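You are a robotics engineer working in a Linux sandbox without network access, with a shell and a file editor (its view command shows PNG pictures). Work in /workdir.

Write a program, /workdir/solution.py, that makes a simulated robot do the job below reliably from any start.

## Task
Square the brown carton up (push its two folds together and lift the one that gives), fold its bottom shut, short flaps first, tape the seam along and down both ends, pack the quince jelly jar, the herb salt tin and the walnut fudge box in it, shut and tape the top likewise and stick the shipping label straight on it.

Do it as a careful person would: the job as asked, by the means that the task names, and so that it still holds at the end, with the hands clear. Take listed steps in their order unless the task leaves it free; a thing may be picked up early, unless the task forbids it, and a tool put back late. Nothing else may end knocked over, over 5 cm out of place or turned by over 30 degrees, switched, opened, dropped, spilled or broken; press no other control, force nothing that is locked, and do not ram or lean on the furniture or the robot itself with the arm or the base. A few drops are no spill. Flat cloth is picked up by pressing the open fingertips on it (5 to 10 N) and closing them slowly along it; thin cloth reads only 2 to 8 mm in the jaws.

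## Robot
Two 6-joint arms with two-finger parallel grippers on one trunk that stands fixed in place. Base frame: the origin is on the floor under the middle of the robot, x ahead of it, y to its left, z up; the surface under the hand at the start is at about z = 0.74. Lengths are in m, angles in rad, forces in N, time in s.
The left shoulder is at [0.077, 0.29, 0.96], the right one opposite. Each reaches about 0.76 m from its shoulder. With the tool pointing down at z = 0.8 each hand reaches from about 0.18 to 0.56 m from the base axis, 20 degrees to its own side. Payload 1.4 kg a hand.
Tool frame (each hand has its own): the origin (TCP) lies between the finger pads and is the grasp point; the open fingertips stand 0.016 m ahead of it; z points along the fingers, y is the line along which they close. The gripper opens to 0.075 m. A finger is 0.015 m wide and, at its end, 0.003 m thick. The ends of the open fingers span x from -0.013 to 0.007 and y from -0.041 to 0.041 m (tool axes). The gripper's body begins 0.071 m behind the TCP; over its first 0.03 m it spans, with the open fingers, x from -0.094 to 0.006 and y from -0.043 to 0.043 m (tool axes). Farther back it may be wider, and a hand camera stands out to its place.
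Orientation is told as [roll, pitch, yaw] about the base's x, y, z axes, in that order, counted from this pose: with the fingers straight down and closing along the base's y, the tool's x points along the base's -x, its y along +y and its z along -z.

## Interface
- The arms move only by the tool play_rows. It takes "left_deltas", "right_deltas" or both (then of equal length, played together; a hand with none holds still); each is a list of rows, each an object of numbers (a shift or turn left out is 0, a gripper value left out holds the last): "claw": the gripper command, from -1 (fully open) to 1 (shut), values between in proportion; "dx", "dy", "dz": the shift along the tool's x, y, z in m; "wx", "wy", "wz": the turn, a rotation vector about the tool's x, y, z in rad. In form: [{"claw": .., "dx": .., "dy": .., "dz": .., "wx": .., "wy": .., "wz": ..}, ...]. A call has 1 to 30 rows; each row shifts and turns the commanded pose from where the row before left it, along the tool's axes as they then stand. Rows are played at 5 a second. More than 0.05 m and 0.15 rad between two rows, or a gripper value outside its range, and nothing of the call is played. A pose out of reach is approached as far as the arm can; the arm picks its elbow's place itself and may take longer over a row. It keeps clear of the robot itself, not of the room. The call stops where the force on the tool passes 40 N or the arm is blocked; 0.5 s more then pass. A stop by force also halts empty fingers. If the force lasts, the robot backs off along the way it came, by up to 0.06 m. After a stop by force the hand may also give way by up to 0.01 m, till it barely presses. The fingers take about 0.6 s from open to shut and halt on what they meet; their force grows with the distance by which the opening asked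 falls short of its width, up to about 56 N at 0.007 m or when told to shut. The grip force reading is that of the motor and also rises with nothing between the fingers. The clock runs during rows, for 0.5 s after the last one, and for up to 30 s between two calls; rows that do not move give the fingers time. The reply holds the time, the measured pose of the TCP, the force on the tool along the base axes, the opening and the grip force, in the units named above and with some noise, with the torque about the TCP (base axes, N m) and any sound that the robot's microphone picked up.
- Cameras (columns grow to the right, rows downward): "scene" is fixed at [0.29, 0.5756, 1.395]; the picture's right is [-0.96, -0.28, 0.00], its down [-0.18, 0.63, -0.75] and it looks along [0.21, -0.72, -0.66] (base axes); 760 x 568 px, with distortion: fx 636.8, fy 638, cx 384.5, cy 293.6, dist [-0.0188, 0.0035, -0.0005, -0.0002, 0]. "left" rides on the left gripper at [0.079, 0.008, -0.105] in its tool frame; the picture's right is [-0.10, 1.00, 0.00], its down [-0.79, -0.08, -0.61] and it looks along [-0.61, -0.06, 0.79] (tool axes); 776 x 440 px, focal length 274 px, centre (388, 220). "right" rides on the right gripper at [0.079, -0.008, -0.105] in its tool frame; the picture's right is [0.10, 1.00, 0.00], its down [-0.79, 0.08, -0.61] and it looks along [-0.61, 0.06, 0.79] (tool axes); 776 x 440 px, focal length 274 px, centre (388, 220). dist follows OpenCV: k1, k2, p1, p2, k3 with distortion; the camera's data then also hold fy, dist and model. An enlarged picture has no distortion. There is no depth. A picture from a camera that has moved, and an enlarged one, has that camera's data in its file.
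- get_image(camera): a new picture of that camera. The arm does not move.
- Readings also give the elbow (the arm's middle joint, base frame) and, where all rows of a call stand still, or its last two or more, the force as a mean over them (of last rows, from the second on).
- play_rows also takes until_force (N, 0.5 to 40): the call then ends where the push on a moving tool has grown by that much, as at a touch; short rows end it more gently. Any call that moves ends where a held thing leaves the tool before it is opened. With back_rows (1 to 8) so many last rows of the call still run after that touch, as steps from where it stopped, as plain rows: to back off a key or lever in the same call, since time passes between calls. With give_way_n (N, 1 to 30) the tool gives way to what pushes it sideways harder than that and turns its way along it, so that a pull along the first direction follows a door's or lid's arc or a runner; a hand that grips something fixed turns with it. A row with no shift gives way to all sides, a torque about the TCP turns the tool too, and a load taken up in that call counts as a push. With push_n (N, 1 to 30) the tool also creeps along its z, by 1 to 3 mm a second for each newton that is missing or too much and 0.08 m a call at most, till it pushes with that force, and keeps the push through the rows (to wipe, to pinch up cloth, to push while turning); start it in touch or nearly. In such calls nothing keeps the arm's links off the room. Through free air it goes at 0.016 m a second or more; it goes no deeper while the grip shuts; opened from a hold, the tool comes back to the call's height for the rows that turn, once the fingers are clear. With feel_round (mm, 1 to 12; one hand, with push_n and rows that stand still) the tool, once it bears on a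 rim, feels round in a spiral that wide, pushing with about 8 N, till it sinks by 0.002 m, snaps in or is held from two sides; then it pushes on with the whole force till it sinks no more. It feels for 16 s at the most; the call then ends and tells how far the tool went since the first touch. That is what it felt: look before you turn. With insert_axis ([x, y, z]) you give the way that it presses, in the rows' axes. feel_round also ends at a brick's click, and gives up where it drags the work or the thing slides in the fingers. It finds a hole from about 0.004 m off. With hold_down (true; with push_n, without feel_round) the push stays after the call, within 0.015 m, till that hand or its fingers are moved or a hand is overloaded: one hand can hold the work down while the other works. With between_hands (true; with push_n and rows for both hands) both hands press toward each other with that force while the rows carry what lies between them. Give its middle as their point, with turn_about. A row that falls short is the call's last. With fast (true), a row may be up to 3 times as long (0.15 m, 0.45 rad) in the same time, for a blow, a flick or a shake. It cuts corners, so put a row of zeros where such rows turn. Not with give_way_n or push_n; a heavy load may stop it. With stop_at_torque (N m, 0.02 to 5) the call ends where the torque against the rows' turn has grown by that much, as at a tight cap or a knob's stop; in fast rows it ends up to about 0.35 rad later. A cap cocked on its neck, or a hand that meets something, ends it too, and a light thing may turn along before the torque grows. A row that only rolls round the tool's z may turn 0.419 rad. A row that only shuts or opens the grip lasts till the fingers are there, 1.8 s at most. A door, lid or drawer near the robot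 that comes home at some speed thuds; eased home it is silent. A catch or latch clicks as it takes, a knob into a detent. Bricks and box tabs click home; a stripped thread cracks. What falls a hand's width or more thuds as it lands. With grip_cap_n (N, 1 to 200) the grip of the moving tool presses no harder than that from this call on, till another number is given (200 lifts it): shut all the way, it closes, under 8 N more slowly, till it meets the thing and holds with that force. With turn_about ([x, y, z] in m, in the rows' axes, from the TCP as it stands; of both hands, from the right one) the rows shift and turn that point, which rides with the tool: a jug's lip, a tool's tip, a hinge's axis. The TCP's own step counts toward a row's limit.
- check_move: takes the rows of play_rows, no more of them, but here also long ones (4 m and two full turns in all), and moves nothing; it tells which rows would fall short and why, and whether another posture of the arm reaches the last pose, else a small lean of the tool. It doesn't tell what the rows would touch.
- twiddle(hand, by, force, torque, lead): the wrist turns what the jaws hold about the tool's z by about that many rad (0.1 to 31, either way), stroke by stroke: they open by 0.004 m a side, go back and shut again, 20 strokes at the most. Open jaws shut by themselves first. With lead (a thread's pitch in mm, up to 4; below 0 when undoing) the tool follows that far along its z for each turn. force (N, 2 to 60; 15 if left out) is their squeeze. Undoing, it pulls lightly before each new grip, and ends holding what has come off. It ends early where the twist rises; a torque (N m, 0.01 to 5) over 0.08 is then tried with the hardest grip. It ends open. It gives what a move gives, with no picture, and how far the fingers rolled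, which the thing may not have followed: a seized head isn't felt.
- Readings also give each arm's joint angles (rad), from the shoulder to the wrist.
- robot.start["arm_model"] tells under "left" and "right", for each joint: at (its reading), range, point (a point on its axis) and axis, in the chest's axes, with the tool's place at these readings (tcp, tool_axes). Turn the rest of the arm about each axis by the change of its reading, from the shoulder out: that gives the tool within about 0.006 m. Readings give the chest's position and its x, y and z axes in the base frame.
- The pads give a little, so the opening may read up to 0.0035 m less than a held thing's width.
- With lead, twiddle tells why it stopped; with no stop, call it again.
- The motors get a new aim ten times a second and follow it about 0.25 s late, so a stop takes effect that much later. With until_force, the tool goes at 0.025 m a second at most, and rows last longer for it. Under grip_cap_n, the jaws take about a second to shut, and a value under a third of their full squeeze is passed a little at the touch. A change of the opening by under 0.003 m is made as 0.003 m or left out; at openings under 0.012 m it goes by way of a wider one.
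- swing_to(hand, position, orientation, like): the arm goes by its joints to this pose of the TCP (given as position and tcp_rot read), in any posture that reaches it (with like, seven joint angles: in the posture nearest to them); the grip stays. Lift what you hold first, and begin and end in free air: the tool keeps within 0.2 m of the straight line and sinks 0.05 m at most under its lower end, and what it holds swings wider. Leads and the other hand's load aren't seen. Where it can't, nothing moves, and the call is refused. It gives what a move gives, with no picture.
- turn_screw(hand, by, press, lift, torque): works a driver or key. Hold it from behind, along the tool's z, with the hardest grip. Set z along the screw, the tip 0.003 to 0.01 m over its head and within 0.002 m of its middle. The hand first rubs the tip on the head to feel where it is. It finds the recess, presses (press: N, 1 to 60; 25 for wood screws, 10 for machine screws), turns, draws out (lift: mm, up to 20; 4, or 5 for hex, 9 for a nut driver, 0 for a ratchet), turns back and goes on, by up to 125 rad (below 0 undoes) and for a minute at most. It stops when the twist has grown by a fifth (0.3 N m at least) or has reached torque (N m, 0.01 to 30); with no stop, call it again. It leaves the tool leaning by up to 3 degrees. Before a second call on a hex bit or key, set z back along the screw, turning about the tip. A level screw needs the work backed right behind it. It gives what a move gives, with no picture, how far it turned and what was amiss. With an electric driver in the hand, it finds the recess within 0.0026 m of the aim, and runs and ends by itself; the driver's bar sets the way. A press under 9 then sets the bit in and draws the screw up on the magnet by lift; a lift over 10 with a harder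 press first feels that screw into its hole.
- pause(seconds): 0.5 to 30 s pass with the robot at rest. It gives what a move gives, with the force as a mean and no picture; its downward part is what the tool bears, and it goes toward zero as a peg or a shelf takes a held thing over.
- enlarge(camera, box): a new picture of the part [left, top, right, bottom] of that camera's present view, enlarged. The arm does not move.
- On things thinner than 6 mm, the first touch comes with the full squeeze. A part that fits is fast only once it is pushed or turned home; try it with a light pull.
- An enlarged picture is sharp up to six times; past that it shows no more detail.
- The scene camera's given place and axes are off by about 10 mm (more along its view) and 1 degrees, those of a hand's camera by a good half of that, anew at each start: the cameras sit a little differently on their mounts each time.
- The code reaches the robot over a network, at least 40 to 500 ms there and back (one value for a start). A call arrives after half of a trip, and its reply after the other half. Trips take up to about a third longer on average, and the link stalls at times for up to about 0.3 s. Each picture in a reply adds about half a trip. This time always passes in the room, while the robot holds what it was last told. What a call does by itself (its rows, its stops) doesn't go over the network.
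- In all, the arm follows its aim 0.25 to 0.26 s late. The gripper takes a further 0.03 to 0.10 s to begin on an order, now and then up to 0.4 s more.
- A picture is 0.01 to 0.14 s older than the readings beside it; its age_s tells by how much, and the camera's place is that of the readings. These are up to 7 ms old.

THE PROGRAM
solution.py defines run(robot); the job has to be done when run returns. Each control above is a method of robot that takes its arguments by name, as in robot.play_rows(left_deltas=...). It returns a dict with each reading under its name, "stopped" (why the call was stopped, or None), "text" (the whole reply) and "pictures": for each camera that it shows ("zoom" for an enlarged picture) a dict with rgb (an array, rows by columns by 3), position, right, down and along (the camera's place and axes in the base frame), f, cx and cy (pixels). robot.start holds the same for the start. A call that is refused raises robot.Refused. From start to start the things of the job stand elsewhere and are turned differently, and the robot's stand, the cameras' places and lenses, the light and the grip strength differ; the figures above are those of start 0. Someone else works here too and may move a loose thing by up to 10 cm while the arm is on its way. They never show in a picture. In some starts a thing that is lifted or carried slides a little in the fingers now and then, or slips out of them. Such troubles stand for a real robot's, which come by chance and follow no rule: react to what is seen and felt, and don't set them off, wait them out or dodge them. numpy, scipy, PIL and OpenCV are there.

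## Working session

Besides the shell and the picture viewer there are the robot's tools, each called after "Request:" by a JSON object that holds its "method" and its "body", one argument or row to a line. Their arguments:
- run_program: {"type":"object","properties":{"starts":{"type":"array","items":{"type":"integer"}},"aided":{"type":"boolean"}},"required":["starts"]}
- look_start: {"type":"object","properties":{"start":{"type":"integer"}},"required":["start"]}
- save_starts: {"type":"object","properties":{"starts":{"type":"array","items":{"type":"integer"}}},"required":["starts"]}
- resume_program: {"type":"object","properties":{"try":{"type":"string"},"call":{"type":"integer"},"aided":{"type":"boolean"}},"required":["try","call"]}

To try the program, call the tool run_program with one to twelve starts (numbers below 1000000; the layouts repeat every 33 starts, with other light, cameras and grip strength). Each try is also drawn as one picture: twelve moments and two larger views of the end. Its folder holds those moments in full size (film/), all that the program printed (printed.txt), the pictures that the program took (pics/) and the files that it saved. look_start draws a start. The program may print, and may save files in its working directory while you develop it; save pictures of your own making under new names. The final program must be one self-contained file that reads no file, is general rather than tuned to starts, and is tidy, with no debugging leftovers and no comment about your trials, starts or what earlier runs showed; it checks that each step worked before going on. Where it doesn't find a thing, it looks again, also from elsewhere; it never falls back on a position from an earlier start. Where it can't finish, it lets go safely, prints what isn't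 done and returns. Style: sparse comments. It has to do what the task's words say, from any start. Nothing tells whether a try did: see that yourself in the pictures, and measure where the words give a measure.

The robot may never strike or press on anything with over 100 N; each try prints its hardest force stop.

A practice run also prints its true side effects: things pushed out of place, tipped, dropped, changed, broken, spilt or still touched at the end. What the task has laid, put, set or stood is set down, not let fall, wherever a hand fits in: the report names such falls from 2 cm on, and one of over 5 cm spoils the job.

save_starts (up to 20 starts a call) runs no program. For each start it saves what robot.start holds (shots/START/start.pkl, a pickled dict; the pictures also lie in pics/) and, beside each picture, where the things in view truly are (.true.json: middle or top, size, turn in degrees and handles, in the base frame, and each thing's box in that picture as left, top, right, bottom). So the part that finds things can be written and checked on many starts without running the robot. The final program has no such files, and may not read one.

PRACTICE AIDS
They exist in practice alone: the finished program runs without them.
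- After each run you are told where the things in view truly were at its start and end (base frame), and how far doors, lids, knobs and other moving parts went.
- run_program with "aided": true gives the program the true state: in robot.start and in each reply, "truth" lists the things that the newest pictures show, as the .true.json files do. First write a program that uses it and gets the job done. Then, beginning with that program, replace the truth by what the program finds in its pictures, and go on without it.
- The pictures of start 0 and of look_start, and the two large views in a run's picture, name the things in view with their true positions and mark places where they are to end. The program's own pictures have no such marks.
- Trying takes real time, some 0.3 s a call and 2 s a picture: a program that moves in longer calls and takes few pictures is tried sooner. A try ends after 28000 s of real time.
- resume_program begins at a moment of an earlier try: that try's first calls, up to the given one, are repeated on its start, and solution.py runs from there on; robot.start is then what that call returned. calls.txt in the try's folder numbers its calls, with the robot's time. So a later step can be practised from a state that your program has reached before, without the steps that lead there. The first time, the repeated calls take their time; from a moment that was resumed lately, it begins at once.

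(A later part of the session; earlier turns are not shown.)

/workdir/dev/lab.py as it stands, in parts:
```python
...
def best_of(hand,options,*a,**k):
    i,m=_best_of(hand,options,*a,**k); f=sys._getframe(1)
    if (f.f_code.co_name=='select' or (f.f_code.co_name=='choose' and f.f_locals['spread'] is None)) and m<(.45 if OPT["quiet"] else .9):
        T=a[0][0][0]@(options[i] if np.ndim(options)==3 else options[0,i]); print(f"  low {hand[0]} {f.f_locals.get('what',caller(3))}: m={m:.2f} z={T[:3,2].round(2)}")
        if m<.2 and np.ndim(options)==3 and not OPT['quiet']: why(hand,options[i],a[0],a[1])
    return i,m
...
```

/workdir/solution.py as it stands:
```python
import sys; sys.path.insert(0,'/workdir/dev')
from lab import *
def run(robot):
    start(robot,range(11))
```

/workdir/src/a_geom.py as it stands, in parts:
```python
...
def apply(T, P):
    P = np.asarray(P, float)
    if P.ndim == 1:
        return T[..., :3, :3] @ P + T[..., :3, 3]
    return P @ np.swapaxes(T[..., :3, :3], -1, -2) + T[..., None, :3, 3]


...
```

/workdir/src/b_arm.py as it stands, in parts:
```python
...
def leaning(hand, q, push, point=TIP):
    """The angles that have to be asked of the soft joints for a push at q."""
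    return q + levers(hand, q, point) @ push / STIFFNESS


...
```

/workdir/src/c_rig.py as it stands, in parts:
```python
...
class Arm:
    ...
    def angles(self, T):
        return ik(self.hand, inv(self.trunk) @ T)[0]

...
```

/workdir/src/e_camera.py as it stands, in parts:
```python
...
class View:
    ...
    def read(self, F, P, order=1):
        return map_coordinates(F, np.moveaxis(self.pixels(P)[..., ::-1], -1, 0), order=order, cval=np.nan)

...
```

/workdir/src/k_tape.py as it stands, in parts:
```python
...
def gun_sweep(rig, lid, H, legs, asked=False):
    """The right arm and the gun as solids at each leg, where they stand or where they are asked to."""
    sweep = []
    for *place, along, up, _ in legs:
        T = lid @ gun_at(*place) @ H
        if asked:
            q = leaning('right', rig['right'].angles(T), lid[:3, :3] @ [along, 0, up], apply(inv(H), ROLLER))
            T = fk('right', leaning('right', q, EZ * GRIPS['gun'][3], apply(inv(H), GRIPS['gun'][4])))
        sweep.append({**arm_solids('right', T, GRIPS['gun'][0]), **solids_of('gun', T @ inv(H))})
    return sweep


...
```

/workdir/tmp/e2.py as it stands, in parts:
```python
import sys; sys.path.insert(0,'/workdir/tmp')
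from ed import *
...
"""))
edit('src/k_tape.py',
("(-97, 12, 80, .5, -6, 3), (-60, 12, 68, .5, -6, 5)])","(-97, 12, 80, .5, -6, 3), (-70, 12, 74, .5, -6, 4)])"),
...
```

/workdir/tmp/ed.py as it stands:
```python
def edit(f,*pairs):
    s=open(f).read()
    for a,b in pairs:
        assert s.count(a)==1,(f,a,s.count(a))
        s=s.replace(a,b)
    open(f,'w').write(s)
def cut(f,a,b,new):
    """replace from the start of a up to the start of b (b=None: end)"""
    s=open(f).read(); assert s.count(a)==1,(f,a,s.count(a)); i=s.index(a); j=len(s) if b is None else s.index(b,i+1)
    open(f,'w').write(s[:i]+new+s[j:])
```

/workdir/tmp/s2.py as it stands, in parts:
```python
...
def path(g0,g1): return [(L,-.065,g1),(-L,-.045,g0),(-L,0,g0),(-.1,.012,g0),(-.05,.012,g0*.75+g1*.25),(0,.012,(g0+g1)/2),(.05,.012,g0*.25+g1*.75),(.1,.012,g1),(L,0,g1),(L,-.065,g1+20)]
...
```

```bash
cd /workdir; cat > tmp/e3.py <<'E'
import sys; sys.path.insert(0,'/workdir/tmp')
from ed import *
edit('src/k_tape.py',
("""            q = leaning('right', rig['right'].angles(T), lid[:3, :3] @ [along, 0, up], apply(inv(H), ROLLER))
""","""            q = rig['right'].angles(T) - rig['right'].offsets
            q = leaning('right', q, lid[:3, :3] @ [along, 0, up], apply(inv(H), ROLLER))
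"""))
E
python tmp/e3.py; sed -i 's/else .9)/else .5)/' dev/lab.py
cat > tmp/build.py <<'E'
"""builds the self-contained solution: python tmp/build.py [out]"""
import glob,re,sys,ast
src=[open(f).read().strip('\n') for f in sorted(glob.glob('/workdir/src/[a-z]_*.py'))]
text='\n\n\n'.join(src)+'\n'
lines=[l for l in text.split('\n') if not re.match(r'\s*(rig|self)\.(debug\w*|mark)\(',l)]
text='\n'.join(lines)
ast.parse(text)
for k,l in enumerate(lines):
    if len(l)>120: print('long',k+1,len(l),l.strip()[:70])
    if re.search('debug|mark\(',l): print('left',k+1,l)
open(sys.argv[1] if len(sys.argv)>1 else '/workdir/solution.py','w').write(text)
print(len(lines),'lines')
E
python tmp/build.py tmp/built.py 2>&1 | grep -v Warn; SKIP="low l square,low l fold,low r fold,low l bend,gun[ 360 -660]30,low r take the gun" python tmp/dall.py "range(11)" 1 4 6 8 9 11 2>&1 | cut -c1-300
```

```text
  if re.search('debug|mark\(',l): print('left',k+1,l)
long 1173 127 return [([box(T, [-.149, -.027, .014], [-.026, -.007, .044]), disc(T @
long 1212 124 spread = [.02, .02, .15, 1e-4 if flat else .02 if stiff else .15, *(.2
long 1220 124 return flat_carton([*s.frame[:2, 3], heading(s.frame[:3, 0])]) if flat
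long 1339 121 stages = [(T @ shift([x + SIDE[hand] * .008, 0, up]), rig.solids(witho
long 1531 124 **(arm_solids('right', s.flap(*BACK) @ H['right'], .02) if H else {})}
long 1539 125 A = {hand: astride(c.flap(*flap), np.degrees(c.flaps.get(flap, 0) - SP
long 1764 121 H = lid @ holds[select('left', 'hold the flaps down', holds, stages, h
long 1862 122 k, merit = best_of('left', turns @ H, over(rig, name, G), hand_points(
long 1876 125 hand += [T @ shift(-EX * .01) @ plan_slide(rig, rig.carton.frame, flat
2427 lines
1 (16s,713s): box[310 -20]; jar[310 -20]; tin[310 -20]
4 (20s,762s): gun[ 360 -700]0; jar[550 100]; box[370 180]; slide[12  1]-10; box[370   0]; jar[370 -20]; tin[370 -20]
6 (15s,733s): gun[ 360 -640]30; jar[430 320]; box[350   0]; jar[350 -20]; tin[350 -20]
8 (16s,728s): gun[ 360 -620]40; jar[370 340]; box[330 -20]; jar[330 -20]; tin[330 -20]
9 (16s,711s): box[370   0]; jar[370 -20]; tin[370 -20]
11 (48s,744s): jar[330 260]; slide[48 37]-20; low l take the box: m=0.20; CLOSE pick_up 26 {'l:jar ': 2}; box[310 -20]; jar[310 -20]; tin[310 -20]
```

```bash
cd /workdir; cat solution.py
(while true; do echo "$(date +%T) $(free -m | awk 'NR==2{print $3}') $(uptime | sed 's/.*load/load/') $(ls -d runs/08[2-9]* 2>/dev/null | wc -l)"; sleep 120; done > tmp/load.log 2>&1 &) 
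```

```text
import sys; sys.path.insert(0,'/workdir/dev')
from lab import *
def run(robot):
    start(robot,range(11))
```

Request:
{"method": "run_program", "body": {
  "starts": [1,4,6,8,9,11],
  "aided": true
}}

```text
start 1: the program ran to its end; ended at 410 s after 251 calls; force stops 0; side effects: none; picture: runs/082_start1/film.png
truly, at the start (base frame, m): brown carton middle [0.445, -0.071, 0.742], turned -110.0 degrees; quince jelly jar middle [0.416, 0.13, 0.777], turned -100.0 degrees; brown carton inside top [0.401, -0.055, 0.816], turned -110.0 degrees; herb salt tin middle [0.387, 0.23, 0.77], turned -81.0 degrees; walnut fudge box middle [0.278, 0.198, 0.758], turned 121.0 degrees; shipping label middle [0.533, 0.115, 0.815], turned -71.0 degrees; brown carton back bottom flap middle [0.311, -0.176, 0.751], turned to 0.0 degrees (shut 90.0, open 0.0); brown carton front bottom flap middle [0.361, -0.04, 0.742], turned to 0.0 degrees (shut 90.0, open 0.0); brown carton left bottom flap middle [0.376, -0.011, 0.748], turned to 0.0 degrees (shut 90.0, open 0.0); brown carton right bottom flap middle [0.304, -0.208, 0.744], turned to -0.0 degrees (shut 90.0, open 0.0); label stand middle [0.561, 0.125, 0.777], turned -71.0 degrees; brown carton back wall middle [0.396, -0.207, 0.751], turned to 178.0 degrees (shut 90.0, open 0.0); brown carton left wall middle [0.457, -0.04, 0.748], turned to 2.0 degrees (shut 90.0, open 0.0); brown carton right wall middle [0.384, -0.238, 0.744], turned to 2.0 degrees (shut 90.0, open 0.0); brown carton back top flap middle [0.48, -0.238, 0.751], turned to 0.0 degrees (shut 90.0, open 0.0); brown carton left top flap middle [0.538, -0.07, 0.748], turned to 0.0 degrees (shut 90.0, open 0.0)
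truly, at the end (base frame, m): brown carton middle [0.431, -0.12, 0.866], turned -180.0 degrees; quince jelly jar middle [0.421, 0.131, 0.777], turned -99.0 degrees; brown carton inside top [0.431, -0.194, 0.914], turned -180.0 degrees; herb salt tin middle [0.387, 0.23, 0.77], turned -81.0 degrees; walnut fudge box middle [0.278, 0.198, 0.758], turned 121.0 degrees; shipping label middle [0.533, 0.115, 0.815], turned -71.0 degrees; brown carton right bottom flap middle [0.275, -0.173, 0.953], turned to -1.1 degrees (shut 90.0, open 0.0); brown carton back bottom flap middle [0.333, -0.23, 0.957], turned to -1.2 degrees (shut 90.0, open 0.0); brown carton right wall middle [0.276, -0.174, 0.866], turned to 47.0 degrees (shut 90.0, open 0.0); brown carton back wall middle [0.333, -0.23, 0.866], turned to 133.0 degrees (shut 90.0, open 0.0); brown carton front bottom flap middle [0.431, -0.12, 0.957], turned to -0.0 degrees (shut 90.0, open 0.0); brown carton left bottom flap middle [0.488, -0.176, 0.953], turned to 0.1 degrees (shut 90.0, open 0.0); brown carton right top flap middle [0.276, -0.174, 0.78], turned to 0.6 degrees (shut 90.0, open 0.0); brown carton back top flap middle [0.333, -0.229, 0.776], turned to 0.7 degrees (shut 90.0, open 0.0); brown carton left wall middle [0.488, -0.176, 0.866], turned to 47.0 degrees (shut 90.0, open 0.0); brown carton front top flap middle [0.431, -0.12, 0.776], turned to 0.0 degrees (shut 90.0, open 0.0)
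truly, parts that move: brown carton back bottom flap turns from 90 (shut) to 0 (open) degrees: 0 at the start, -2.7 to 0 on the way, -1.2 at the end; brown carton front bottom flap turns from 90 (shut) to 0 (open) degrees: 0 at the start, -0.2 to 0.6 on the way, -0 at the end; brown carton left bottom flap turns from 90 (shut) to 0 (open) degrees: 0 at the start, 0 to 0.1 on the way, 0.1 at the end; brown carton right bottom flap turns from 90 (shut) to 0 (open) degrees: -0 at the start, -1.1 to 2.7 on the way, -1.1 at the end; brown carton back wall turns from 90 (shut) to 0 (open) degrees: 178 at the start, 81.1 to 178 on the way, 133 at the end; brown carton left wall turns from 90 (shut) to 0 (open) degrees: 2 at the start, 2 to 98.9 on the way, 47 at the end; brown carton right wall turns from 90 (shut) to 0 (open) degrees: 2 at the start, 2 to 98.9 on the way, 47 at the end; brown carton back top flap turns from 90 (shut) to 0 (open) degrees: 0 at the start, 0 to 0.7 on the way, 0.7 at the end
ach, approached as far as the arm can: row 3 (row 3: joint 4 at its end (1 is at the shoulder); short by 0.011 m and 0.0 rad)
[218 362s] persist [ 398 -158  866] yaw=4 up=-1.00 wall=47.0  | err=[ 0.4 -1.1 -0. ] rot=[0.  0.  0.4] wall-0.1  slr:0.46/2.0 
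  low r square the carton: m=-1.00 z=[ 0.02 -0.31 -0.95]
     p=[ 439  -72 1015] z=[ 0.02 -0.31 -0.95] q=[ 0.69  0.85  0.5   1.98  1.82 -2.49] m=-0.44 table 30
     p=[440 -85 977] z=[ 0.02 -0.31 -0.95] q=[ 0.67  0.69  0.94  1.69  1.83 -2.52] m=-0.46 table 30
     p=[ 387 -256  977] z=[ 0.22  0.22 -0.95] q=[-0.07  0.14  1.73  1.07  1.33  0.74] m=0.47 table 30
     p=[ 455 -270  977] z=[ 0.22  0.22 -0.95] q=[-0.1   0.41  1.38  1.15  1.33  0.71] m=0.39 table 30
[218 362s] HITCH the right hand finds no way to square the carton
[219 362s] (HITCH the right hand finds no way to square the carton) [ 398 -158  866] yaw=4 up=-1.00 wall=47.0  l:[-139  429  196] e=[ 1 -1  2] r:[-161  -88  156] e=[-4  2  3]
  SHORT 226 move let_be right hand out of reach, approached as far as the arm can
  TEXT 226 right hand out of reach, approached as far as the arm can: row 3 (row 3: joint 4 at its end (1 is at the shoulder); short by 0.01 m and 0.0 rad)
[239 397s] persist [ 398 -158  866] yaw=4 up=-1.00 wall=47.0  | err=[ 0.9  0.9 -0. ] rot=[-0.   0.   0.6] wall-0.7  slr:0.42/2.2 slrr:0.41/1.8 slrrl:0.41/1.8 slrrlr:0.44/1.5 
  low r square the carton: m=-1.00 z=[ 0.02 -0.31 -0.95]
     p=[ 439  -71 1015] z=[ 0.02 -0.31 -0.95] q=[ 0.7   0.87  0.46  2.    1.82 -2.49] m=-0.46 table 30
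     p=[440 -83 977] z=[ 0.02 -0.31 -0.95] q=[ 0.67  0.7   0.92  1.7   1.83 -2.52] m=-0.46 table 30
     p=[ 387 -256  977] z=[ 0.22  0.22 -0.95] q=[-0.07  0.14  1.73  1.07  1.33  0.74] m=0.47 table 30
     p=[ 455 -270  977] z=[ 0.22  0.22 -0.95] q=[-0.1   0.41  1.38  1.15  1.33  0.71] m=0.39 table 30
[239 397s] HITCH the right hand finds no way to square the carton
[240 397s] (HITCH the right hand finds no way to square the carton) [ 398 -158  866] yaw=4 up=-1.00 wall=47.0  l:[-142  432  194] e=[-1  2  0] r:[-158  -91  156] e=[ 0 -1  3]
  SHORT 247 move let_be right hand out of reach, approached as far as the arm can
  TEXT 247 right hand out of reach, approached as far as the arm can: row 3 (row 3: joint 4 at its end (1 is at the shoulder); short by 0.006 m and 0.0 rad)
[251 410s] persist [ 398 -158  866] yaw=4 up=-1.00 wall=47.0  | err=[ 0.1 -1.8 -0. ] rot=[0.  0.  0.5] wall-0.3  slr:0.45/2.1 
FAILED 2 the right hand finds no way to square the carton

start 4: the program ran to its end; ended at 1109 s after 700 calls; force stops 0; side effects: none; picture: runs/082_start4/film.png
truly, at the start (base frame, m): brown carton middle [0.491, -0.227, 0.742], turned -78.0 degrees; quince jelly jar middle [0.43, -0.026, 0.777], turned -83.0 degrees; brown carton inside top [0.445, -0.237, 0.816], turned -78.0 degrees; herb salt tin middle [0.452, 0.089, 0.77], turned -75.0 degrees; walnut fudge box middle [0.325, -0.05, 0.758], turned 148.0 degrees; shipping label middle [0.554, -0.035, 0.815], turned -88.0 degrees; brown carton front bottom flap middle [0.403, -0.246, 0.742], turned to 0.0 degrees (shut 90.0, open 0.0); brown carton left bottom flap middle [0.4, -0.213, 0.748], turned to 0.0 degrees (shut 90.0, open 0.0); brown carton back bottom flap middle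 [0.433, -0.387, 0.751], turned to 0.0 degrees (shut 90.0, open 0.0); brown carton left wall middle [0.484, -0.195, 0.748], turned to 2.0 degrees (shut 90.0, open 0.0); brown carton back wall middle [0.521, -0.369, 0.751], turned to 178.0 degrees (shut 90.0, open 0.0); brown carton left top flap middle [0.569, -0.177, 0.748], turned to 0.0 degrees (shut 90.0, open 0.0); brown carton front top flap middle [0.579, -0.208, 0.742], turned to 0.0 degrees (shut 90.0, open 0.0); red tape gun middle [0.452, -0.558, 0.769], turned -2.0 degrees; brown carton back top flap middle [0.609, -0.35, 0.751], turned to 0.0 degrees (shut 90.0, open 0.0); label stand middle [0.584, -0.034, 0.777], turned -88.0 degrees
truly, at the end (base frame, m): brown carton middle [0.395, -0.255, 0.795], turned 131.0 degrees; walnut fudge box middle [0.474, -0.186, 0.765], turned 129.0 degrees; shipping label middle [0.482, -0.189, 0.85], turned -141.0 degrees; brown carton front top flap middle [0.423, -0.231, 0.848], turned to 90.2 degrees (shut 90.0, open 0.0); brown carton right top flap middle [0.405, -0.152, 0.844], turned to 90.0 degrees (shut 90.0, open 0.0); brown carton right wall middle [0.38, -0.125, 0.795], turned to 89.0 degrees (shut 90.0, open 0.0); brown carton back top flap middle [0.478, -0.18, 0.848], turned to 90.3 degrees (shut 90.0, open 0.0); brown carton left top flap middle [0.496, -0.258, 0.844], turned to 90.0 degrees (shut 90.0, open 0.0); brown carton right bottom flap middle [0.405, -0.152, 0.745], turned to 89.7 degrees (shut 90.0, open 0.0); brown carton left wall middle [0.52, -0.286, 0.795], turned to 89.0 degrees (shut 90.0, open 0.0); brown carton back wall middle [0.505, -0.156, 0.795], turned to 91.0 degrees (shut 90.0, open 0.0)
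truly, parts that move: brown carton front bottom flap turns from 90 (shut) to 0 (open) degrees: 0 at the start, -17.1 to 90.3 on the way, 90 at the end; brown carton left bottom flap turns from 90 (shut) to 0 (open) degrees: 0 at the start, 0 to 138.4 on the way, 89.7 at the end; brown carton back bottom flap turns from 90 (shut) to 0 (open) degrees: 0 at the start, -16.5 to 90.4 on the way, 90 at the end; brown carton left wall turns from 90 (shut) to 0 (open) degrees: 2 at the start, 2 to 135 on the way, 89 at the end; brown carton back wall turns from 90 (shut) to 0 (open) degrees: 178 at the start, 45 to 178 on the way, 91 at the end; brown carton left top flap turns from 90 (shut) to 0 (open) degrees: 0 at the start, -1.5 to 142.8 on the way, 90 at the end; brown carton front top flap turns from 90 (shut) to 0 (open) degrees: 0 at the start, 0 to 90.3 on the way, 90.2 at the end; brown carton back top flap turns from 90 (shut) to 0 (open) degrees: 0 at the start, -1.2 to 90.3 on the way, 90.3 at the end
  2] w 21.8 F [-1.  1. -2.] 
   606 [120.5  -9.   36.   -1.   -0.3] at [122  -2 -15] w 21.8 F [ 1. -1. -3.] 
  TEXT 607 heard: rip
   607 [120.5  -9.   36.   -5.5  -0.5] at [121  -6 -10] w 21.8 F [ 4. -1. -2.] 
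  TEXT 608 heard: rip
   608 [120.5 -22.   31.   -5.5  -0.8] at [122  -2 -26] w 21.8 F [ 4. -1. -2.] 
   609 [120.5 -33.   30.   -5.5  -0.8] at [121  -2 -34] w 21.8 F [ 4. -1. -2.] 
  TEXT 610 heard: rip
   610 [120.5 -43.   30.   -5.5  -0.8] at [121  -3 -44] w 21.8 F [ 6. -0. -1.] 
   611 [120.5 -46.   38.   -4.5  -0.3] at [122  -5 -43] w 21.8 F [ 7. -2. -5.] 
   612 [120.5 -46.   44.   -4.5  -0.3] at [122  -3 -46] w 21.8 F [ 7. -1. -6.] 
  TEXT 613 heard: snap
   613 [120.5 -46.   50.   -4.5  -0.3] at [124   1 -49] w 21.8 F [ 8.  2. -6.] 
   614 [120.5 -46.   50.    0.    0. ] at [122   2 -50] w 21.8 F [ 3.  0. -7.] 
   615 [145.5 -46.   50.    0.    0. ] at [144  -2 -48] w 21.8 F [-3.  4. -5.] 
[616 972s] (cut) [ 465 -193  795] yaw=133 up=-1.00 wall=91.0 bb=90 fb=90 lb=90 rb=90 l:[ 66 -61   4] e=[6 0 4] r:[145  -4 -48] e=[-1 -2 -2]
[619 974s] (lifted) [ 465 -193  795] yaw=133 up=-1.00 wall=91.0 bb=90 fb=90 lb=90 rb=90 l:[ 62 -67  29] e=[ 3 -5 -1] r:[144  -3 -49] e=[-2 -1 -2]
[621 979s] (left gone) [ 465 -193  795] yaw=133 up=-1.00 wall=91.0 bb=90 fb=90 lb=90 rb=90 l:[ 491 -142  271] e=[-1 -1  5] r:[145  -4 -48] e=[-1 -1 -2]
[628 995s] put_down gun at [ 386 -671] moved [7 0] err [-1.2 -2.2] 0.5 tilt 0 1
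[630 995s] taped [ 465 -192  795] yaw=133 up=-1.00 wall=91.0 bb=90 lb=90 | err=[ 0.8 -0.1 -0.2] rot=[ 0.  -0.  -0.2] wall+0.6  sl:0.70/2.0 
  tape sl 1.0
  tape slr 1.0
  tape slr 1.0
MARK s8 call 635
[637 1003s] stick_label [ 465 -193  795] yaw=133 up=-1.00 wall=91.0 bb=90 fb=90 lb=90 rb=90 | err=[ 0.9 -0.1 -0.3] rot=[-0.   0.  -0.3] wall+0.5  sl:0.70/2.0 
[640 1013s] take_label label at [562 -18] moved [-1  1] err [-0.2 -0.5] 0.3 tilt 0 1
  label sl [ 3.4  0.6 -0.1  2.3  6.   7. ] 0.66 [1.5 2.2 3. ] true [ 5 -4 -8] -3.5 23
[651 1028s] stick_label [ 465 -193  795] yaw=133 up=-1.00 wall=91.0 bb=90 fb=90 lb=90 rb=90 | err=[ 0.5 -1.2 -0.3] rot=[-0.   0.  -0.8] wall+0.5  sl:0.79/2.2 
  label slr [ 4.6 -6.6 -1.3  0.  -0.  -0. ] 0.55 [0.7 0.7 1.1] true [ 4 -6  1] -1.3 0
  label slrr [ 4.8 -6.6 -1.3  0.   0.  -0. ] 0.66 [0.5 0.5 0.8] true [ 4 -6  1] -1.3 0
MARK s9 call 686
[688 1090s] pick_up gun at [ 389 -673] moved [ 3 -2] err [ 1.8 -3.9] -0.0 tilt 0 1
[699 1105s] put_down gun at [ 481 -553] moved [-3 -7] err [-0.4 -1.8] 0.2 tilt 0 1
MARK s10 call 700

start 6: the program ran to its end; ended at 1125 s after 667 calls; force stops 0; side effects: none; picture: runs/082_start6/film.png
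truly, at the start (base frame, m): quince jelly jar middle [0.498, 0.165, 0.777], turned -102.0 degrees; brown carton inside top [0.462, -0.016, 0.816], turned -117.0 degrees; herb salt tin middle [0.504, 0.246, 0.77], turned -82.0 degrees; walnut fudge box middle [0.386, 0.179, 0.758], turned -61.0 degrees; shipping label middle [0.625, 0.173, 0.815], turned -104.0 degrees; brown carton back bottom flap middle [0.357, -0.125, 0.751], turned to 0.0 degrees (shut 90.0, open 0.0); brown carton right bottom flap middle [0.346, -0.156, 0.744], turned to -0.0 degrees (shut 90.0, open 0.0); brown carton back wall middle [0.438, -0.166, 0.751], turned to 178.0 degrees (shut 90.0, open 0.0); brown carton right wall middle [0.423, -0.195, 0.744], turned to 2.0 degrees (shut 90.0, open 0.0); brown carton front bottom flap middle [0.424, 0.004, 0.742], turned to 0.0 degrees (shut 90.0, open 0.0); brown carton left bottom flap middle [0.442, 0.031, 0.748], turned to 0.0 degrees (shut 90.0, open 0.0); brown carton back top flap middle [0.518, -0.207, 0.751], turned to 0.0 degrees (shut 90.0, open 0.0); brown carton right top flap middle [0.499, -0.235, 0.744], turned to -0.0 degrees (shut 90.0, open 0.0); brown carton left wall middle [0.519, -0.008, 0.748], turned to 2.0 degrees (shut 90.0, open 0.0); brown carton front top flap middle [0.584, -0.078, 0.742], turned to 0.0 degrees (shut 90.0, open 0.0); brown carton left top flap middle [0.595, -0.048, 0.748], turned to 0.0 degrees (shut 90.0, open 0.0)
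truly, at the end (base frame, m): brown carton middle [0.415, -0.234, 0.795], turned 134.0 degrees; shipping label middle [0.501, -0.151, 0.85], turned -131.0 degrees; brown carton front top flap middle [0.442, -0.208, 0.848], turned to 90.2 degrees (shut 90.0, open 0.0); brown carton right top flap middle [0.419, -0.131, 0.844], turned to 90.0 degrees (shut 90.0, open 0.0); brown carton back top flap middle [0.494, -0.154, 0.848], turned to 90.3 degrees (shut 90.0, open 0.0); brown carton right wall middle [0.393, -0.105, 0.795], turned to 89.2 degrees (shut 90.0, open 0.0); brown carton left top flap middle [0.516, -0.231, 0.844], turned to 90.0 degrees (shut 90.0, open 0.0); brown carton left wall middle [0.543, -0.257, 0.795], turned to 89.2 degrees (shut 90.0, open 0.0); brown carton back wall middle [0.52, -0.128, 0.795], turned to 90.8 degrees (shut 90.0, open 0.0)
truly, parts that move: brown carton back bottom flap turns from 90 (shut) to 0 (open) degrees: 0 at the start, -17.1 to 90.3 on the way, 90 at the end; brown carton right bottom flap turns from 90 (shut) to 0 (open) degrees: -0 at the start, -0 to 137.3 on the way, 89.7 at the end; brown carton back wall turns from 90 (shut) to 0 (open) degrees: 178 at the start, 45 to 178 on the way, 90.8 at the end; brown carton right wall turns from 90 (shut) to 0 (open) degrees: 2 at the start, 2 to 135 on the way, 89.2 at the end; brown carton front bottom flap turns from 90 (shut) to 0 (open) degrees: 0 at the start, -16.9 to 90.3 on the way, 90 at the end; brown carton left bottom flap turns from 90 (shut) to 0 (open) degrees: 0 at the start, 0 to 136.2 on the way, 89.7 at the end; brown carton back top flap turns from 90 (shut) to 0 (open) degrees: 0 at the start, -3 to 90.3 on the way, 90.3 at the end; brown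 carton right top flap turns from 90 (shut) to 0 (open) degrees: -0 at the start, -1.6 to 118.9 on the way, 90 at the end
39.    0.   -0.3] at [121  -2   0] w 21.7 F [-0. -0. -1.] 
   572 [120.5  -9.   36.   -1.   -0.3] at [121   0 -15] w 21.7 F [-0. -1. -2.] 
  TEXT 573 heard: rip
   573 [120.5  -9.   36.   -5.5  -0.5] at [119  -2 -11] w 21.7 F [ 5. -1. -2.] 
  TEXT 574 heard: rip
   574 [120.5 -22.   31.   -5.5  -0.8] at [119   3 -27] w 21.7 F [ 6. -1. -2.] 
   575 [120.5 -33.   30.   -5.5  -0.8] at [119   1 -36] w 21.7 F [ 5. -0. -1.] 
  TEXT 576 heard: rip
   576 [120.5 -43.   30.   -5.5  -0.8] at [119   0 -45] w 21.7 F [ 4. -1. -0.] 
   577 [120.5 -46.   38.   -4.5  -0.3] at [119  -3 -45] w 21.7 F [ 7. -3. -5.] 
   578 [120.5 -46.   44.   -4.5  -0.3] at [118   0 -47] w 21.7 F [ 4.  1. -8.] 
  TEXT 579 heard: snap
   579 [120.5 -46.   50.   -4.5  -0.3] at [119   0 -47] w 21.7 F [ 7.  0. -7.] 
   580 [120.5 -46.   50.    0.    0. ] at [119  -1 -45] w 21.7 F [ 1.  1. -8.] 
   581 [145.5 -46.   50.    0.    0. ] at [142  -1 -49] w 21.7 F [-3.  3. -5.] 
[582 971s] (cut) [ 469 -188  795] yaw=135 up=-1.00 wall=90.8 bb=90 fb=90 lb=90 rb=90 l:[ 65 -55   4] e=[3 5 5] r:[142   1 -49] e=[-3 -1 -3]
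[585 974s] (lifted) [ 469 -188  795] yaw=135 up=-1.00 wall=90.8 bb=90 fb=90 lb=90 rb=90 l:[ 60 -62  30] e=[-1 -3  0] r:[142   1 -48] e=[-4  0 -2]
[587 980s] (left gone) [ 469 -188  795] yaw=135 up=-1.00 wall=90.8 bb=90 fb=90 lb=90 rb=90 l:[ 487 -151  268] e=[1 2 3] r:[142   0 -48] e=[-4 -1 -2]
[594 996s] put_down gun at [ 354 -660] moved [-1  1] err [ 2.5 -0.4] 0.9 tilt 0 1
[596 996s] taped [ 469 -188  795] yaw=135 up=-1.00 wall=90.8 bb=90 lb=90 | err=[-0.1  1.1 -0.2] rot=[ 0.  -0.   0.3] wall+0.0  sl:0.64/2.0 
  tape sl 1.0
  tape slr 1.0
  tape slr 1.0
MARK s8 call 603
[605 1017s] stick_label [ 469 -188  795] yaw=135 up=-1.00 wall=90.8 bb=90 lb=90 | err=[-0.1  1.3 -0.2] rot=[ 0.  -0.   0.1] wall+0.2  sl:0.63/2.0 
[608 1026s] take_label label at [610 185] moved [-2  3] err [-3.6  2.7] 0.8 tilt 0 1
  label sl [-5.2 -4.8 -3.9  3.8  6.2  2.5] 0.71 [1.2 1.3 2.3] true [ 1  2 -7] -2.7 22
[621 1044s] stick_label [ 469 -188  795] yaw=135 up=-1.00 wall=90.8 bb=90 fb=90 lb=90 rb=90 | err=[-0.8  0.3 -0.3] rot=[-0.   0.  -0.1] wall+0.5  sl:0.76/2.0 
  label slr [6.7 4.5 4.2 0.  0.  0. ] 0.55 [0.7 0.7 1.2] true [8 4 1] 3.8 0
  label slrr [ 8.   5.6  4.1  0.   0.  -0. ] 0.68 [0.6 0.6 0.9] true [8 4 1] 3.8 0
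MARK s9 call 655
[657 1106s] pick_up gun at [ 360 -661] moved [ 6 -1] err [ 8.6 -1.7] 0.5 tilt 0 1
[666 1121s] put_down gun at [ 576 -329] moved [-4 -4] err [3.2 1.2] 0.1 tilt 0 1
MARK s10 call 667

start 8: the program ran to its end; ended at 1125 s after 669 calls; force stops 0; side effects: none; picture: runs/082_start8/film.png
truly, at the start (base frame, m): brown carton middle [0.474, 0.005, 0.742], turned -108.0 degrees; quince jelly jar middle [0.434, 0.18, 0.777], turned -99.0 degrees; brown carton inside top [0.429, 0.019, 0.816], turned -108.0 degrees; herb salt tin middle [0.456, 0.279, 0.77], turned -94.0 degrees; walnut fudge box middle [0.327, 0.229, 0.758], turned -44.0 degrees; shipping label middle [0.598, 0.188, 0.815], turned -73.0 degrees; brown carton back bottom flap middle [0.344, -0.106, 0.751], turned to 0.0 degrees (shut 90.0, open 0.0); brown carton front bottom flap middle [0.388, 0.032, 0.742], turned to 0.0 degrees (shut 90.0, open 0.0); brown carton right bottom flap middle [0.338, -0.138, 0.744], turned to -0.0 degrees (shut 90.0, open 0.0); brown carton left bottom flap middle [0.402, 0.062, 0.748], turned to 0.0 degrees (shut 90.0, open 0.0); brown carton back wall middle [0.43, -0.133, 0.751], turned to 178.0 degrees (shut 90.0, open 0.0); brown carton left wall middle [0.484, 0.036, 0.748], turned to 2.0 degrees (shut 90.0, open 0.0); label stand middle [0.626, 0.197, 0.777], turned -73.0 degrees; brown carton back top flap middle [0.516, -0.16, 0.751], turned to 0.0 degrees (shut 90.0, open 0.0); brown carton front top flap middle [0.56, -0.022, 0.742], turned to 0.0 degrees (shut 90.0, open 0.0); brown carton left top flap middle [0.566, 0.01, 0.748], turned to 0.0 degrees (shut 90.0, open 0.0)
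truly, at the end (base frame, m): brown carton middle [0.393, -0.26, 0.795], turned 132.0 degrees; walnut fudge box middle [0.477, -0.185, 0.765], turned 132.0 degrees; shipping label middle [0.473, -0.181, 0.85], turned -139.0 degrees; brown carton front top flap middle [0.42, -0.235, 0.848], turned to 90.2 degrees (shut 90.0, open 0.0); brown carton right top flap middle [0.401, -0.157, 0.844], turned to 90.0 degrees (shut 90.0, open 0.0); brown carton right wall middle [0.376, -0.13, 0.795], turned to 89.1 degrees (shut 90.0, open 0.0); brown carton back top flap middle [0.475, -0.184, 0.848], turned to 90.3 degrees (shut 90.0, open 0.0); brown carton left wall middle [0.519, -0.289, 0.795], turned to 89.1 degrees (shut 90.0, open 0.0); brown carton back wall middle [0.502, -0.159, 0.795], turned to 90.9 degrees (shut 90.0, open 0.0)
truly, parts that move: brown carton back bottom flap turns from 90 (shut) to 0 (open) degrees: 0 at the start, -16.4 to 90.3 on the way, 90 at the end; brown carton front bottom flap turns from 90 (shut) to 0 (open) degrees: 0 at the start, -16 to 90.3 on the way, 90 at the end; brown carton right bottom flap turns from 90 (shut) to 0 (open) degrees: -0 at the start, -0 to 137.4 on the way, 89.7 at the end; brown carton left bottom flap turns from 90 (shut) to 0 (open) degrees: 0 at the start, 0 to 134.7 on the way, 89.7 at the end; brown carton back wall turns from 90 (shut) to 0 (open) degrees: 178 at the start, 45 to 178 on the way, 90.9 at the end; brown carton left wall turns from 90 (shut) to 0 (open) degrees: 2 at the start, 2 to 135 on the way, 89.1 at the end; brown carton back top flap turns from 90 (shut) to 0 (open) degrees: 0 at the start, -2.2 to 90.3 on the way, 90.3 at the end; brown carton front top flap turns from 90 (shut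) to 0 (open) degrees: 0 at the start, -0.1 to 90.3 on the way, 90.2 at the end
 [ 6. -1. -2.] 
  TEXT 572 heard: rip
   572 [120.5 -22.   31.   -5.5  -0.8] at [121  -8 -23] w 21.8 F [ 6.  0. -1.] 
   573 [120.5 -33.   30.   -5.5  -0.8] at [121 -10 -31] w 21.8 F [ 6. -1. -1.] 
  TEXT 574 heard: rip
   574 [120.5 -43.   30.   -5.5  -0.8] at [121 -10 -39] w 21.8 F [ 6. -1.  0.] 
   575 [120.5 -46.   38.   -4.5  -0.3] at [121  -9 -40] w 21.8 F [ 6. -4. -6.] 
  TEXT 576 heard: snap
   576 [120.5 -46.   44.   -4.5  -0.3] at [121  -7 -42] w 21.8 F [ 6.  1. -7.] 
  TEXT 577 heard: rip, snap
   577 [120.5 -46.   50.   -4.5  -0.3] at [124  -5 -43] w 21.8 F [ 8.  2. -6.] 
   578 [120.5 -46.   50.    0.    0. ] at [123  -3 -44] w 21.8 F [-0.  0. -8.] 
   579 [145.5 -46.   50.    0.    0. ] at [145  -3 -45] w 21.8 F [-2.  3. -4.] 
[580 974s] (cut) [ 474 -182  795] yaw=136 up=-1.00 wall=90.9 bb=90 fb=90 rb=90 l:[ 67 -63   4] e=[ 5 -4  4] r:[147  -3 -45] e=[-1 -3  1]
[583 977s] (lifted) [ 474 -182  795] yaw=136 up=-1.00 wall=90.8 bb=90 fb=90 rb=90 l:[ 62 -67  35] e=[ 0 -8  5] r:[146  -3 -44] e=[-1 -3  2]
[585 982s] (left gone) [ 474 -182  795] yaw=136 up=-1.00 wall=90.8 bb=90 fb=90 rb=90 l:[ 486 -150  269] e=[ 1 -3  3] r:[147  -4 -44] e=[-1 -4  2]
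[592 998s] put_down gun at [ 364 -666] moved [ 3 -1] err [-13.5  -0.2] -0.4 tilt 0 1
[594 998s] taped [ 474 -182  795] yaw=136 up=-1.00 wall=90.9  | err=[-2.7  2.  -0. ] rot=[ 0.   0.  -0.5] wall+0.1  sl:0.56/2.4 
  tape sl 0.9285714285714286
  tape slr 1.0
  tape slr 1.0
MARK s8 call 599
[601 1006s] stick_label [ 474 -182  795] yaw=136 up=-1.00 wall=90.9 bb=90 fb=90 lb=90 rb=90 | err=[-2.7  1.9 -0. ] rot=[ 0.   0.  -0.4] wall+0.3  sl:0.57/2.5 
[604 1015s] take_label label at [597 226] moved [-1  4] err [-1.   1.1] 0.2 tilt 0 1
  label sl [ 1.4  0.9 -1.9 -0.6 -0.8 -4. ] 0.24 [ 9.6  9.5 10.9] true [ 2  3 -7] -3.5 27
  label slr [-0.9 -0.6 -0.4 -1.9  6.5  9.3] 0.64 [1.1 1.  1.5] true [ 4  3 -3] -3.5 27
[619 1040s] stick_label [ 474 -182  795] yaw=136 up=-1.00 wall=90.8 bb=90 fb=90 lb=90 rb=90 | err=[-3.5  1.9  0. ] rot=[-0.   0.  -0.7] wall+0.1  sl:0.87/2.8 
  label slr [ 0.4  3.1 -0.7  0.   0.  -0. ] 0.40 [0.8 0.8 1.2] true [1 2 0] -0.4 0
  label slrr [-0.3  3.4 -0.9  0.   0.   0. ] 0.53 [0.6 0.6 0.9] true [1 2 0] -0.4 0
  label slrrr [-0.8  3.2 -0.9 -0.   0.  -0. ] 0.57 [0.5 0.5 0.9] true [1 2 0] -0.4 0
MARK s9 call 657
[659 1107s] pick_up gun at [ 361 -670] moved [-3 -4] err [-16.6  -4.5] -0.2 tilt 0 1
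[668 1122s] put_down gun at [ 566 -383] moved [ 0 -1] err [-12.2  -3.6] 0.3 tilt 0 1
MARK s10 call 669

start 9: the program ran to its end; ended at 1117 s after 655 calls; force stops 0; side effects: none; picture: runs/082_start9/film.png
truly, at the start (base frame, m): brown carton middle [0.469, -0.104, 0.742], turned -73.0 degrees; quince jelly jar middle [0.448, 0.17, 0.777], turned -86.0 degrees; brown carton inside top [0.424, -0.118, 0.816], turned -73.0 degrees; herb salt tin middle [0.439, 0.277, 0.77], turned -107.0 degrees; walnut fudge box middle [0.339, 0.169, 0.758], turned 48.0 degrees; shipping label middle [0.557, 0.213, 0.815], turned -127.0 degrees; brown carton left bottom flap middle [0.377, -0.098, 0.748], turned to 0.0 degrees (shut 90.0, open 0.0); brown carton front bottom flap middle [0.383, -0.13, 0.742], turned to 0.0 degrees (shut 90.0, open 0.0); brown carton left wall middle [0.46, -0.073, 0.748], turned to 2.0 degrees (shut 90.0, open 0.0); brown carton back bottom flap middle [0.424, -0.269, 0.751], turned to 0.0 degrees (shut 90.0, open 0.0); brown carton left top flap middle [0.543, -0.048, 0.748], turned to 0.0 degrees (shut 90.0, open 0.0); brown carton right bottom flap middle [0.437, -0.299, 0.744], turned to -0.0 degrees (shut 90.0, open 0.0); brown carton front top flap middle [0.556, -0.079, 0.742], turned to 0.0 degrees (shut 90.0, open 0.0); brown carton back wall middle [0.511, -0.243, 0.751], turned to 178.0 degrees (shut 90.0, open 0.0); brown carton right wall middle [0.52, -0.275, 0.744], turned to 2.0 degrees (shut 90.0, open 0.0); brown carton back top flap middle [0.597, -0.217, 0.751], turned to 0.0 degrees (shut 90.0, open 0.0)
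truly, at the end (base frame, m): brown carton middle [0.393, -0.243, 0.795], turned 134.0 degrees; shipping label middle [0.473, -0.164, 0.85], turned -137.0 degrees; brown carton front top flap middle [0.419, -0.218, 0.848], turned to 90.2 degrees (shut 90.0, open 0.0); brown carton right top flap middle [0.397, -0.14, 0.844], turned to 89.8 degrees (shut 90.0, open 0.0); brown carton right wall middle [0.371, -0.114, 0.795], turned to 89.0 degrees (shut 90.0, open 0.0); brown carton back top flap middle [0.471, -0.164, 0.848], turned to 89.9 degrees (shut 90.0, open 0.0); brown carton left top flap middle [0.494, -0.241, 0.844], turned to 89.8 degrees (shut 90.0, open 0.0); brown carton front bottom flap middle [0.419, -0.218, 0.742], turned to 90.0 degrees (shut 90.0, open 0.0); brown carton left wall middle [0.52, -0.267, 0.795], turned to 89.0 degrees (shut 90.0, open 0.0); brown carton back wall middle [0.498, -0.138, 0.795], turned to 91.0 degrees (shut 90.0, open 0.0); red tape gun middle [0.467, -0.436, 0.769], turned 23.0 degrees
truly, parts that move: brown carton left bottom flap turns from 90 (shut) to 0 (open) degrees: 0 at the start, 0 to 134.1 on the way, 89.7 at the end; brown carton front bottom flap turns from 90 (shut) to 0 (open) degrees: 0 at the start, -16.8 to 90.1 on the way, 90 at the end; brown carton left wall turns from 90 (shut) to 0 (open) degrees: 2 at the start, 2 to 135 on the way, 89 at the end; brown carton back bottom flap turns from 90 (shut) to 0 (open) degrees: 0 at the start, -16.7 to 90.4 on the way, 90 at the end; brown carton left top flap turns from 90 (shut) to 0 (open) degrees: 0 at the start, -1.2 to 140.7 on the way, 89.8 at the end; brown carton right bottom flap turns from 90 (shut) to 0 (open) degrees: -0 at the start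, -0.1 to 139.9 on the way, 89.7 at the end; brown carton front top flap turns from 90 (shut) to 0 (open) degrees: 0 at the start, -0.2 to 90.4 on the way, 90.2 at the end; brown carton back wall turns from 90 (shut) to 0 (open) degrees: 178 at the start, 45 to 178 on the way, 91 at the end
 at [121   0  -9] w 21.6 F [ 1. -1. -2.] 
  TEXT 562 heard: rip
   562 [120.5  -9.   36.   -5.5  -0.5] at [120  -4  -3] w 21.8 F [ 3. -0. -3.] 
  TEXT 563 heard: rip
   563 [120.5 -22.   31.   -5.5  -0.8] at [120   1 -21] w 21.8 F [ 4. -0. -2.] 
   564 [120.5 -33.   30.   -5.5  -0.8] at [119   0 -29] w 21.8 F [ 5. -0. -1.] 
  TEXT 565 heard: rip
   565 [120.5 -43.   30.   -5.5  -0.8] at [119   0 -38] w 21.8 F [ 4. -1. -1.] 
   566 [120.5 -46.   38.   -4.5  -0.3] at [120  -2 -39] w 21.8 F [ 6. -3. -6.] 
   567 [120.5 -46.   44.   -4.5  -0.3] at [119  -1 -40] w 21.8 F [ 6. -2. -5.] 
  TEXT 568 heard: snap
   568 [120.5 -46.   50.   -4.5  -0.3] at [121  -1 -41] w 21.8 F [ 5.  3. -5.] 
   569 [120.5 -46.   50.    0.    0. ] at [120   1 -42] w 21.8 F [ 1.  2. -7.] 
   570 [145.5 -46.   50.    0.    0. ] at [150  -3 -44] w 21.8 F [-3.  4. -4.] 
[571 971s] (cut) [ 462 -185  795] yaw=134 up=-1.00 wall=91.0 bb=90 fb=90 lb=90 rb=90 l:[ 65 -61   7] e=[5 0 7] r:[149  -2 -45] e=[ 5 -3  2]
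[574 974s] (lifted) [ 462 -185  795] yaw=134 up=-1.00 wall=91.0 bb=90 fb=90 lb=90 rb=90 l:[ 57 -65  33] e=[-3 -4  3] r:[148  -2 -44] e=[ 4 -3  2]
[576 979s] (left gone) [ 462 -185  795] yaw=134 up=-1.00 wall=91.0 bb=90 fb=90 lb=90 rb=90 l:[ 483 -147  268] e=[ 1 -1  3] r:[149  -2 -43] e=[ 4 -3  3]
[583 995s] put_down gun at [ 353 -661] moved [0 1] err [ 1.9 -2.5] 1.0 tilt 0 1
[585 995s] taped [ 462 -185  795] yaw=134 up=-1.00 wall=91.0 lb=90 | err=[ 1.4 -0.2 -0.3] rot=[-0.  -0.   0.5] wall-0.2  sl:0.56/2.0 
  tape sl 1.0
  tape slr 1.0
  tape slr 1.0
MARK s8 call 590
[592 1004s] stick_label [ 462 -185  795] yaw=134 up=-1.00 wall=91.0 bb=90 fb=90 lb=90 rb=90 | err=[ 1.2 -0.  -0.3] rot=[-0.  -0.   0.6] wall-0.0  sl:0.58/2.0 
[595 1012s] take_label label at [572 219] moved [2 4] err [-1.3  1. ] 0.2 tilt 0 1
  label sl [ 1.2 -1.7 -8.7  2.2 -1.4 -1.5] 0.57 [2.7 2.2 3.8] true [ 2  5 -4] -0.5 25
  label slr [ 0.6  1.2  1.3  1.5  1.3 10.3] 0.70 [1.3 1.1 1.4] true [ 1  4 -4] -0.5 25
[609 1038s] stick_label [ 462 -185  795] yaw=134 up=-1.00 wall=91.0 bb=90 fb=90 lb=90 rb=90 | err=[-0.1 -1.2 -0.3] rot=[-0. -0. -0.] wall+0.4  sl:0.78/2.1 
  label slr [ 1.7  2.  -0.8  0.  -0.   0. ] 0.51 [0.7 0.7 1.2] true [1 2 1] -1.2 0
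  label slrr [ 1.9  1.5 -1.   0.   0.   0. ] 0.63 [0.6 0.6 1. ] true [1 2 1] -1.2 0
MARK s9 call 642
[644 1098s] pick_up gun at [ 362 -659] moved [8 1] err [10.4 -1.5] 0.6 tilt 0 1
[654 1113s] put_down gun at [ 487 -432] moved [-4  1] err [ 3.4 -1.1] 1.0 tilt 0 1
MARK s10 call 655

start 11: the program ran to its end; ended at 1152 s after 671 calls; force stops 0; side effects: none; picture: runs/082_start11/film.png
truly, at the start (base frame, m): brown carton middle [0.408, -0.154, 0.742], turned -63.0 degrees; quince jelly jar middle [0.406, 0.098, 0.777], turned -67.0 degrees; brown carton inside top [0.366, -0.175, 0.816], turned -63.0 degrees; herb salt tin middle [0.418, 0.211, 0.77], turned -56.0 degrees; walnut fudge box middle [0.269, 0.144, 0.758], turned -151.0 degrees; shipping label middle [0.539, 0.139, 0.815], turned -92.0 degrees; brown carton left bottom flap middle [0.316, -0.164, 0.748], turned to 0.0 degrees (shut 90.0, open 0.0); brown carton front bottom flap middle [0.327, -0.195, 0.742], turned to 0.0 degrees (shut 90.0, open 0.0); brown carton left wall middle [0.393, -0.125, 0.748], turned to 2.0 degrees (shut 90.0, open 0.0); brown carton left top flap middle [0.47, -0.086, 0.748], turned to 0.0 degrees (shut 90.0, open 0.0); brown carton back bottom flap middle [0.393, -0.324, 0.751], turned to 0.0 degrees (shut 90.0, open 0.0); brown carton front top flap middle [0.488, -0.113, 0.742], turned to 0.0 degrees (shut 90.0, open 0.0); brown carton back wall middle [0.473, -0.283, 0.751], turned to 178.0 degrees (shut 90.0, open 0.0); brown carton back top flap middle [0.553, -0.243, 0.751], turned to 0.0 degrees (shut 90.0, open 0.0); red tape gun middle [0.445, -0.483, 0.769], turned -1.0 degrees
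truly, at the end (base frame, m): brown carton middle [0.402, -0.252, 0.795], turned 129.0 degrees; walnut fudge box middle [0.483, -0.18, 0.765], turned -50.0 degrees; shipping label middle [0.539, 0.139, 0.815], turned -92.0 degrees; brown carton front top flap middle [0.43, -0.228, 0.848], turned to 90.3 degrees (shut 90.0, open 0.0); brown carton right top flap middle [0.414, -0.147, 0.844], turned to 90.0 degrees (shut 90.0, open 0.0); brown carton back top flap middle [0.484, -0.176, 0.848], turned to 90.3 degrees (shut 90.0, open 0.0); brown carton right wall middle [0.389, -0.119, 0.795], turned to 87.3 degrees (shut 90.0, open 0.0); brown carton left top flap middle [0.5, -0.257, 0.844], turned to 90.0 degrees (shut 90.0, open 0.0); brown carton right bottom flap middle [0.414, -0.147, 0.745], turned to 89.7 degrees (shut 90.0, open 0.0); brown carton left wall middle [0.525, -0.284, 0.795], turned to 87.3 degrees (shut 90.0, open 0.0); brown carton back wall middle [0.512, -0.152, 0.795], turned to 92.7 degrees (shut 90.0, open 0.0); brown carton back bottom flap middle [0.484, -0.176, 0.742], turned to 90.0 degrees (shut 90.0, open 0.0)
truly, parts that move: brown carton left bottom flap turns from 90 (shut) to 0 (open) degrees: 0 at the start, 0 to 132.9 on the way, 89.7 at the end; brown carton front bottom flap turns from 90 (shut) to 0 (open) degrees: 0 at the start, -15.7 to 90.3 on the way, 90.2 at the end; brown carton left wall turns from 90 (shut) to 0 (open) degrees: 2 at the start, 2 to 135 on the way, 87.3 at the end; brown carton left top flap turns from 90 (shut) to 0 (open) degrees: 0 at the start, -1.4 to 147.6 on the way, 90 at the end; brown carton back bottom flap turns from 90 (shut) to 0 (open) degrees: 0 at the start, -17.7 to 90.3 on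 the way, 90 at the end; brown carton front top flap turns from 90 (shut) to 0 (open) degrees: 0 at the start, 0 to 90.3 on the way, 90.3 at the end; brown carton back wall turns from 90 (shut) to 0 (open) degrees: 178 at the start, 45 to 178 on the way, 92.7 at the end; brown carton back top flap turns from 90 (shut) to 0 (open) degrees: 0 at the start, -3 to 90.3 on the way, 90.3 at the end
 -5.] 
   629 [-97.  13.  80.   1.   0.] at [-84  -4  15] w 21.7 F [-4. -3. -2.] 
   630 [-97.   12.   80.    0.5  -6. ] at [-85  -2  12] w 21.7 F [-4. -2.  3.] 
  TEXT 631 heard: rip
   631 [-70.   12.   74.    0.5  -6. ] at [-66  -1  11] w 21.7 F [-3. -3.  3.] 
  TEXT 637 heard: rip
   637 [ 0.  12.  56.   0.5 -6. ] at [ 9 -4 11] w 21.7 F [-1. -2.  3.] 
  TEXT 638 heard: rip
   638 [50.  12.  48.   0.5 -6. ] at [56 -6 13] w 21.7 F [-1. -0.  3.] 
  TEXT 639 heard: rip
   639 [98.  12.  43.   0.5 -6. ] at [101  -3  11] w 21.7 F [-2.  4. -1.] 
   640 [100.   12.   42.    0.5  -2. ] at [109  -5   9] w 21.7 F [-2.  3. -3.] 
  SHORT 641 roll_on lay_strip right hand out of reach, approached as far as the arm can
  TEXT 641 right hand out of reach, approached as far as the arm can: row 1 (row 1: the arm would meet the other arm; short by 0.006 m and 0.035 rad)
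   641 [110.    8.4  42.    0.   -1.5] at [109  -4   8] w 21.7 F [-2.  2. -3.] 
  SHORT 642 roll_on lay_strip right hand out of reach, approached as far as the arm can
  TEXT 642 right hand out of reach, approached as far as the arm can: row 1 (row 1: the arm would meet the other arm; short by 0.024 m and 0.105 rad)
   642 [110.    8.4  42.   -1.8  -5. ] at [110  -4   8] w 21.7 F [-1.  2. -4.] 
  SHORT 643 roll_on lay_strip right hand out of reach, approached as far as the arm can
  TEXT 643 right hand out of reach, approached as far as the arm can: row 1 (row 1: the arm would meet the other arm; short by 0.032 m and 0.122 rad)
   643 [111.   9.  41.   0.  -1.] at [110  -5   8] w 21.7 F [-2.  2. -2.] 
  SHORT 644 roll_on lay_strip right hand out of reach, approached as far as the arm can
  TEXT 644 right hand out of reach, approached as far as the arm can: row 1 (row 1: the arm would meet the other arm; short by 0.023 m and 0.122 rad)
[644 1103s] HITCH a hand fell short
[645 1103s] (HITCH a hand fell short) [ 473 -182  795] yaw=132 up=-1.00 wall=92.7 bb=90 fb=90 lb=90 rb=90 l:[ 66 -56   5] e=[6 5 5] r:[110  -5   8] e=[0 0 0]
  TEXT 652 heard: snap
[658 1131s] put_down gun at [ 392 -591] moved [ 7 18] err [-1.2 -2.1] 0.2 tilt 0 1
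[662 1137s] persist [ 473 -182  795] yaw=132 up=-1.00 wall=92.7 bb=90 fb=90 lb=90 rb=90 | err=[-0.3  0.  -0.3] rot=[-0.   0.   0.3] wall+0.1  slr:0.65/1.8 
[665 1137s] taped [ 473 -182  795] yaw=132 up=-1.00 wall=92.7 bb=90 fb=90 lb=90 rb=90 | err=[-0.1 -0.5 -0.2] rot=[-0.   0.   0.3] wall-0.0  slr:0.64/1.8 
  tape slr 1.0
  tape slrr 1.0
  tape slrr 0.0
FAILED 8 a hand fell short
```

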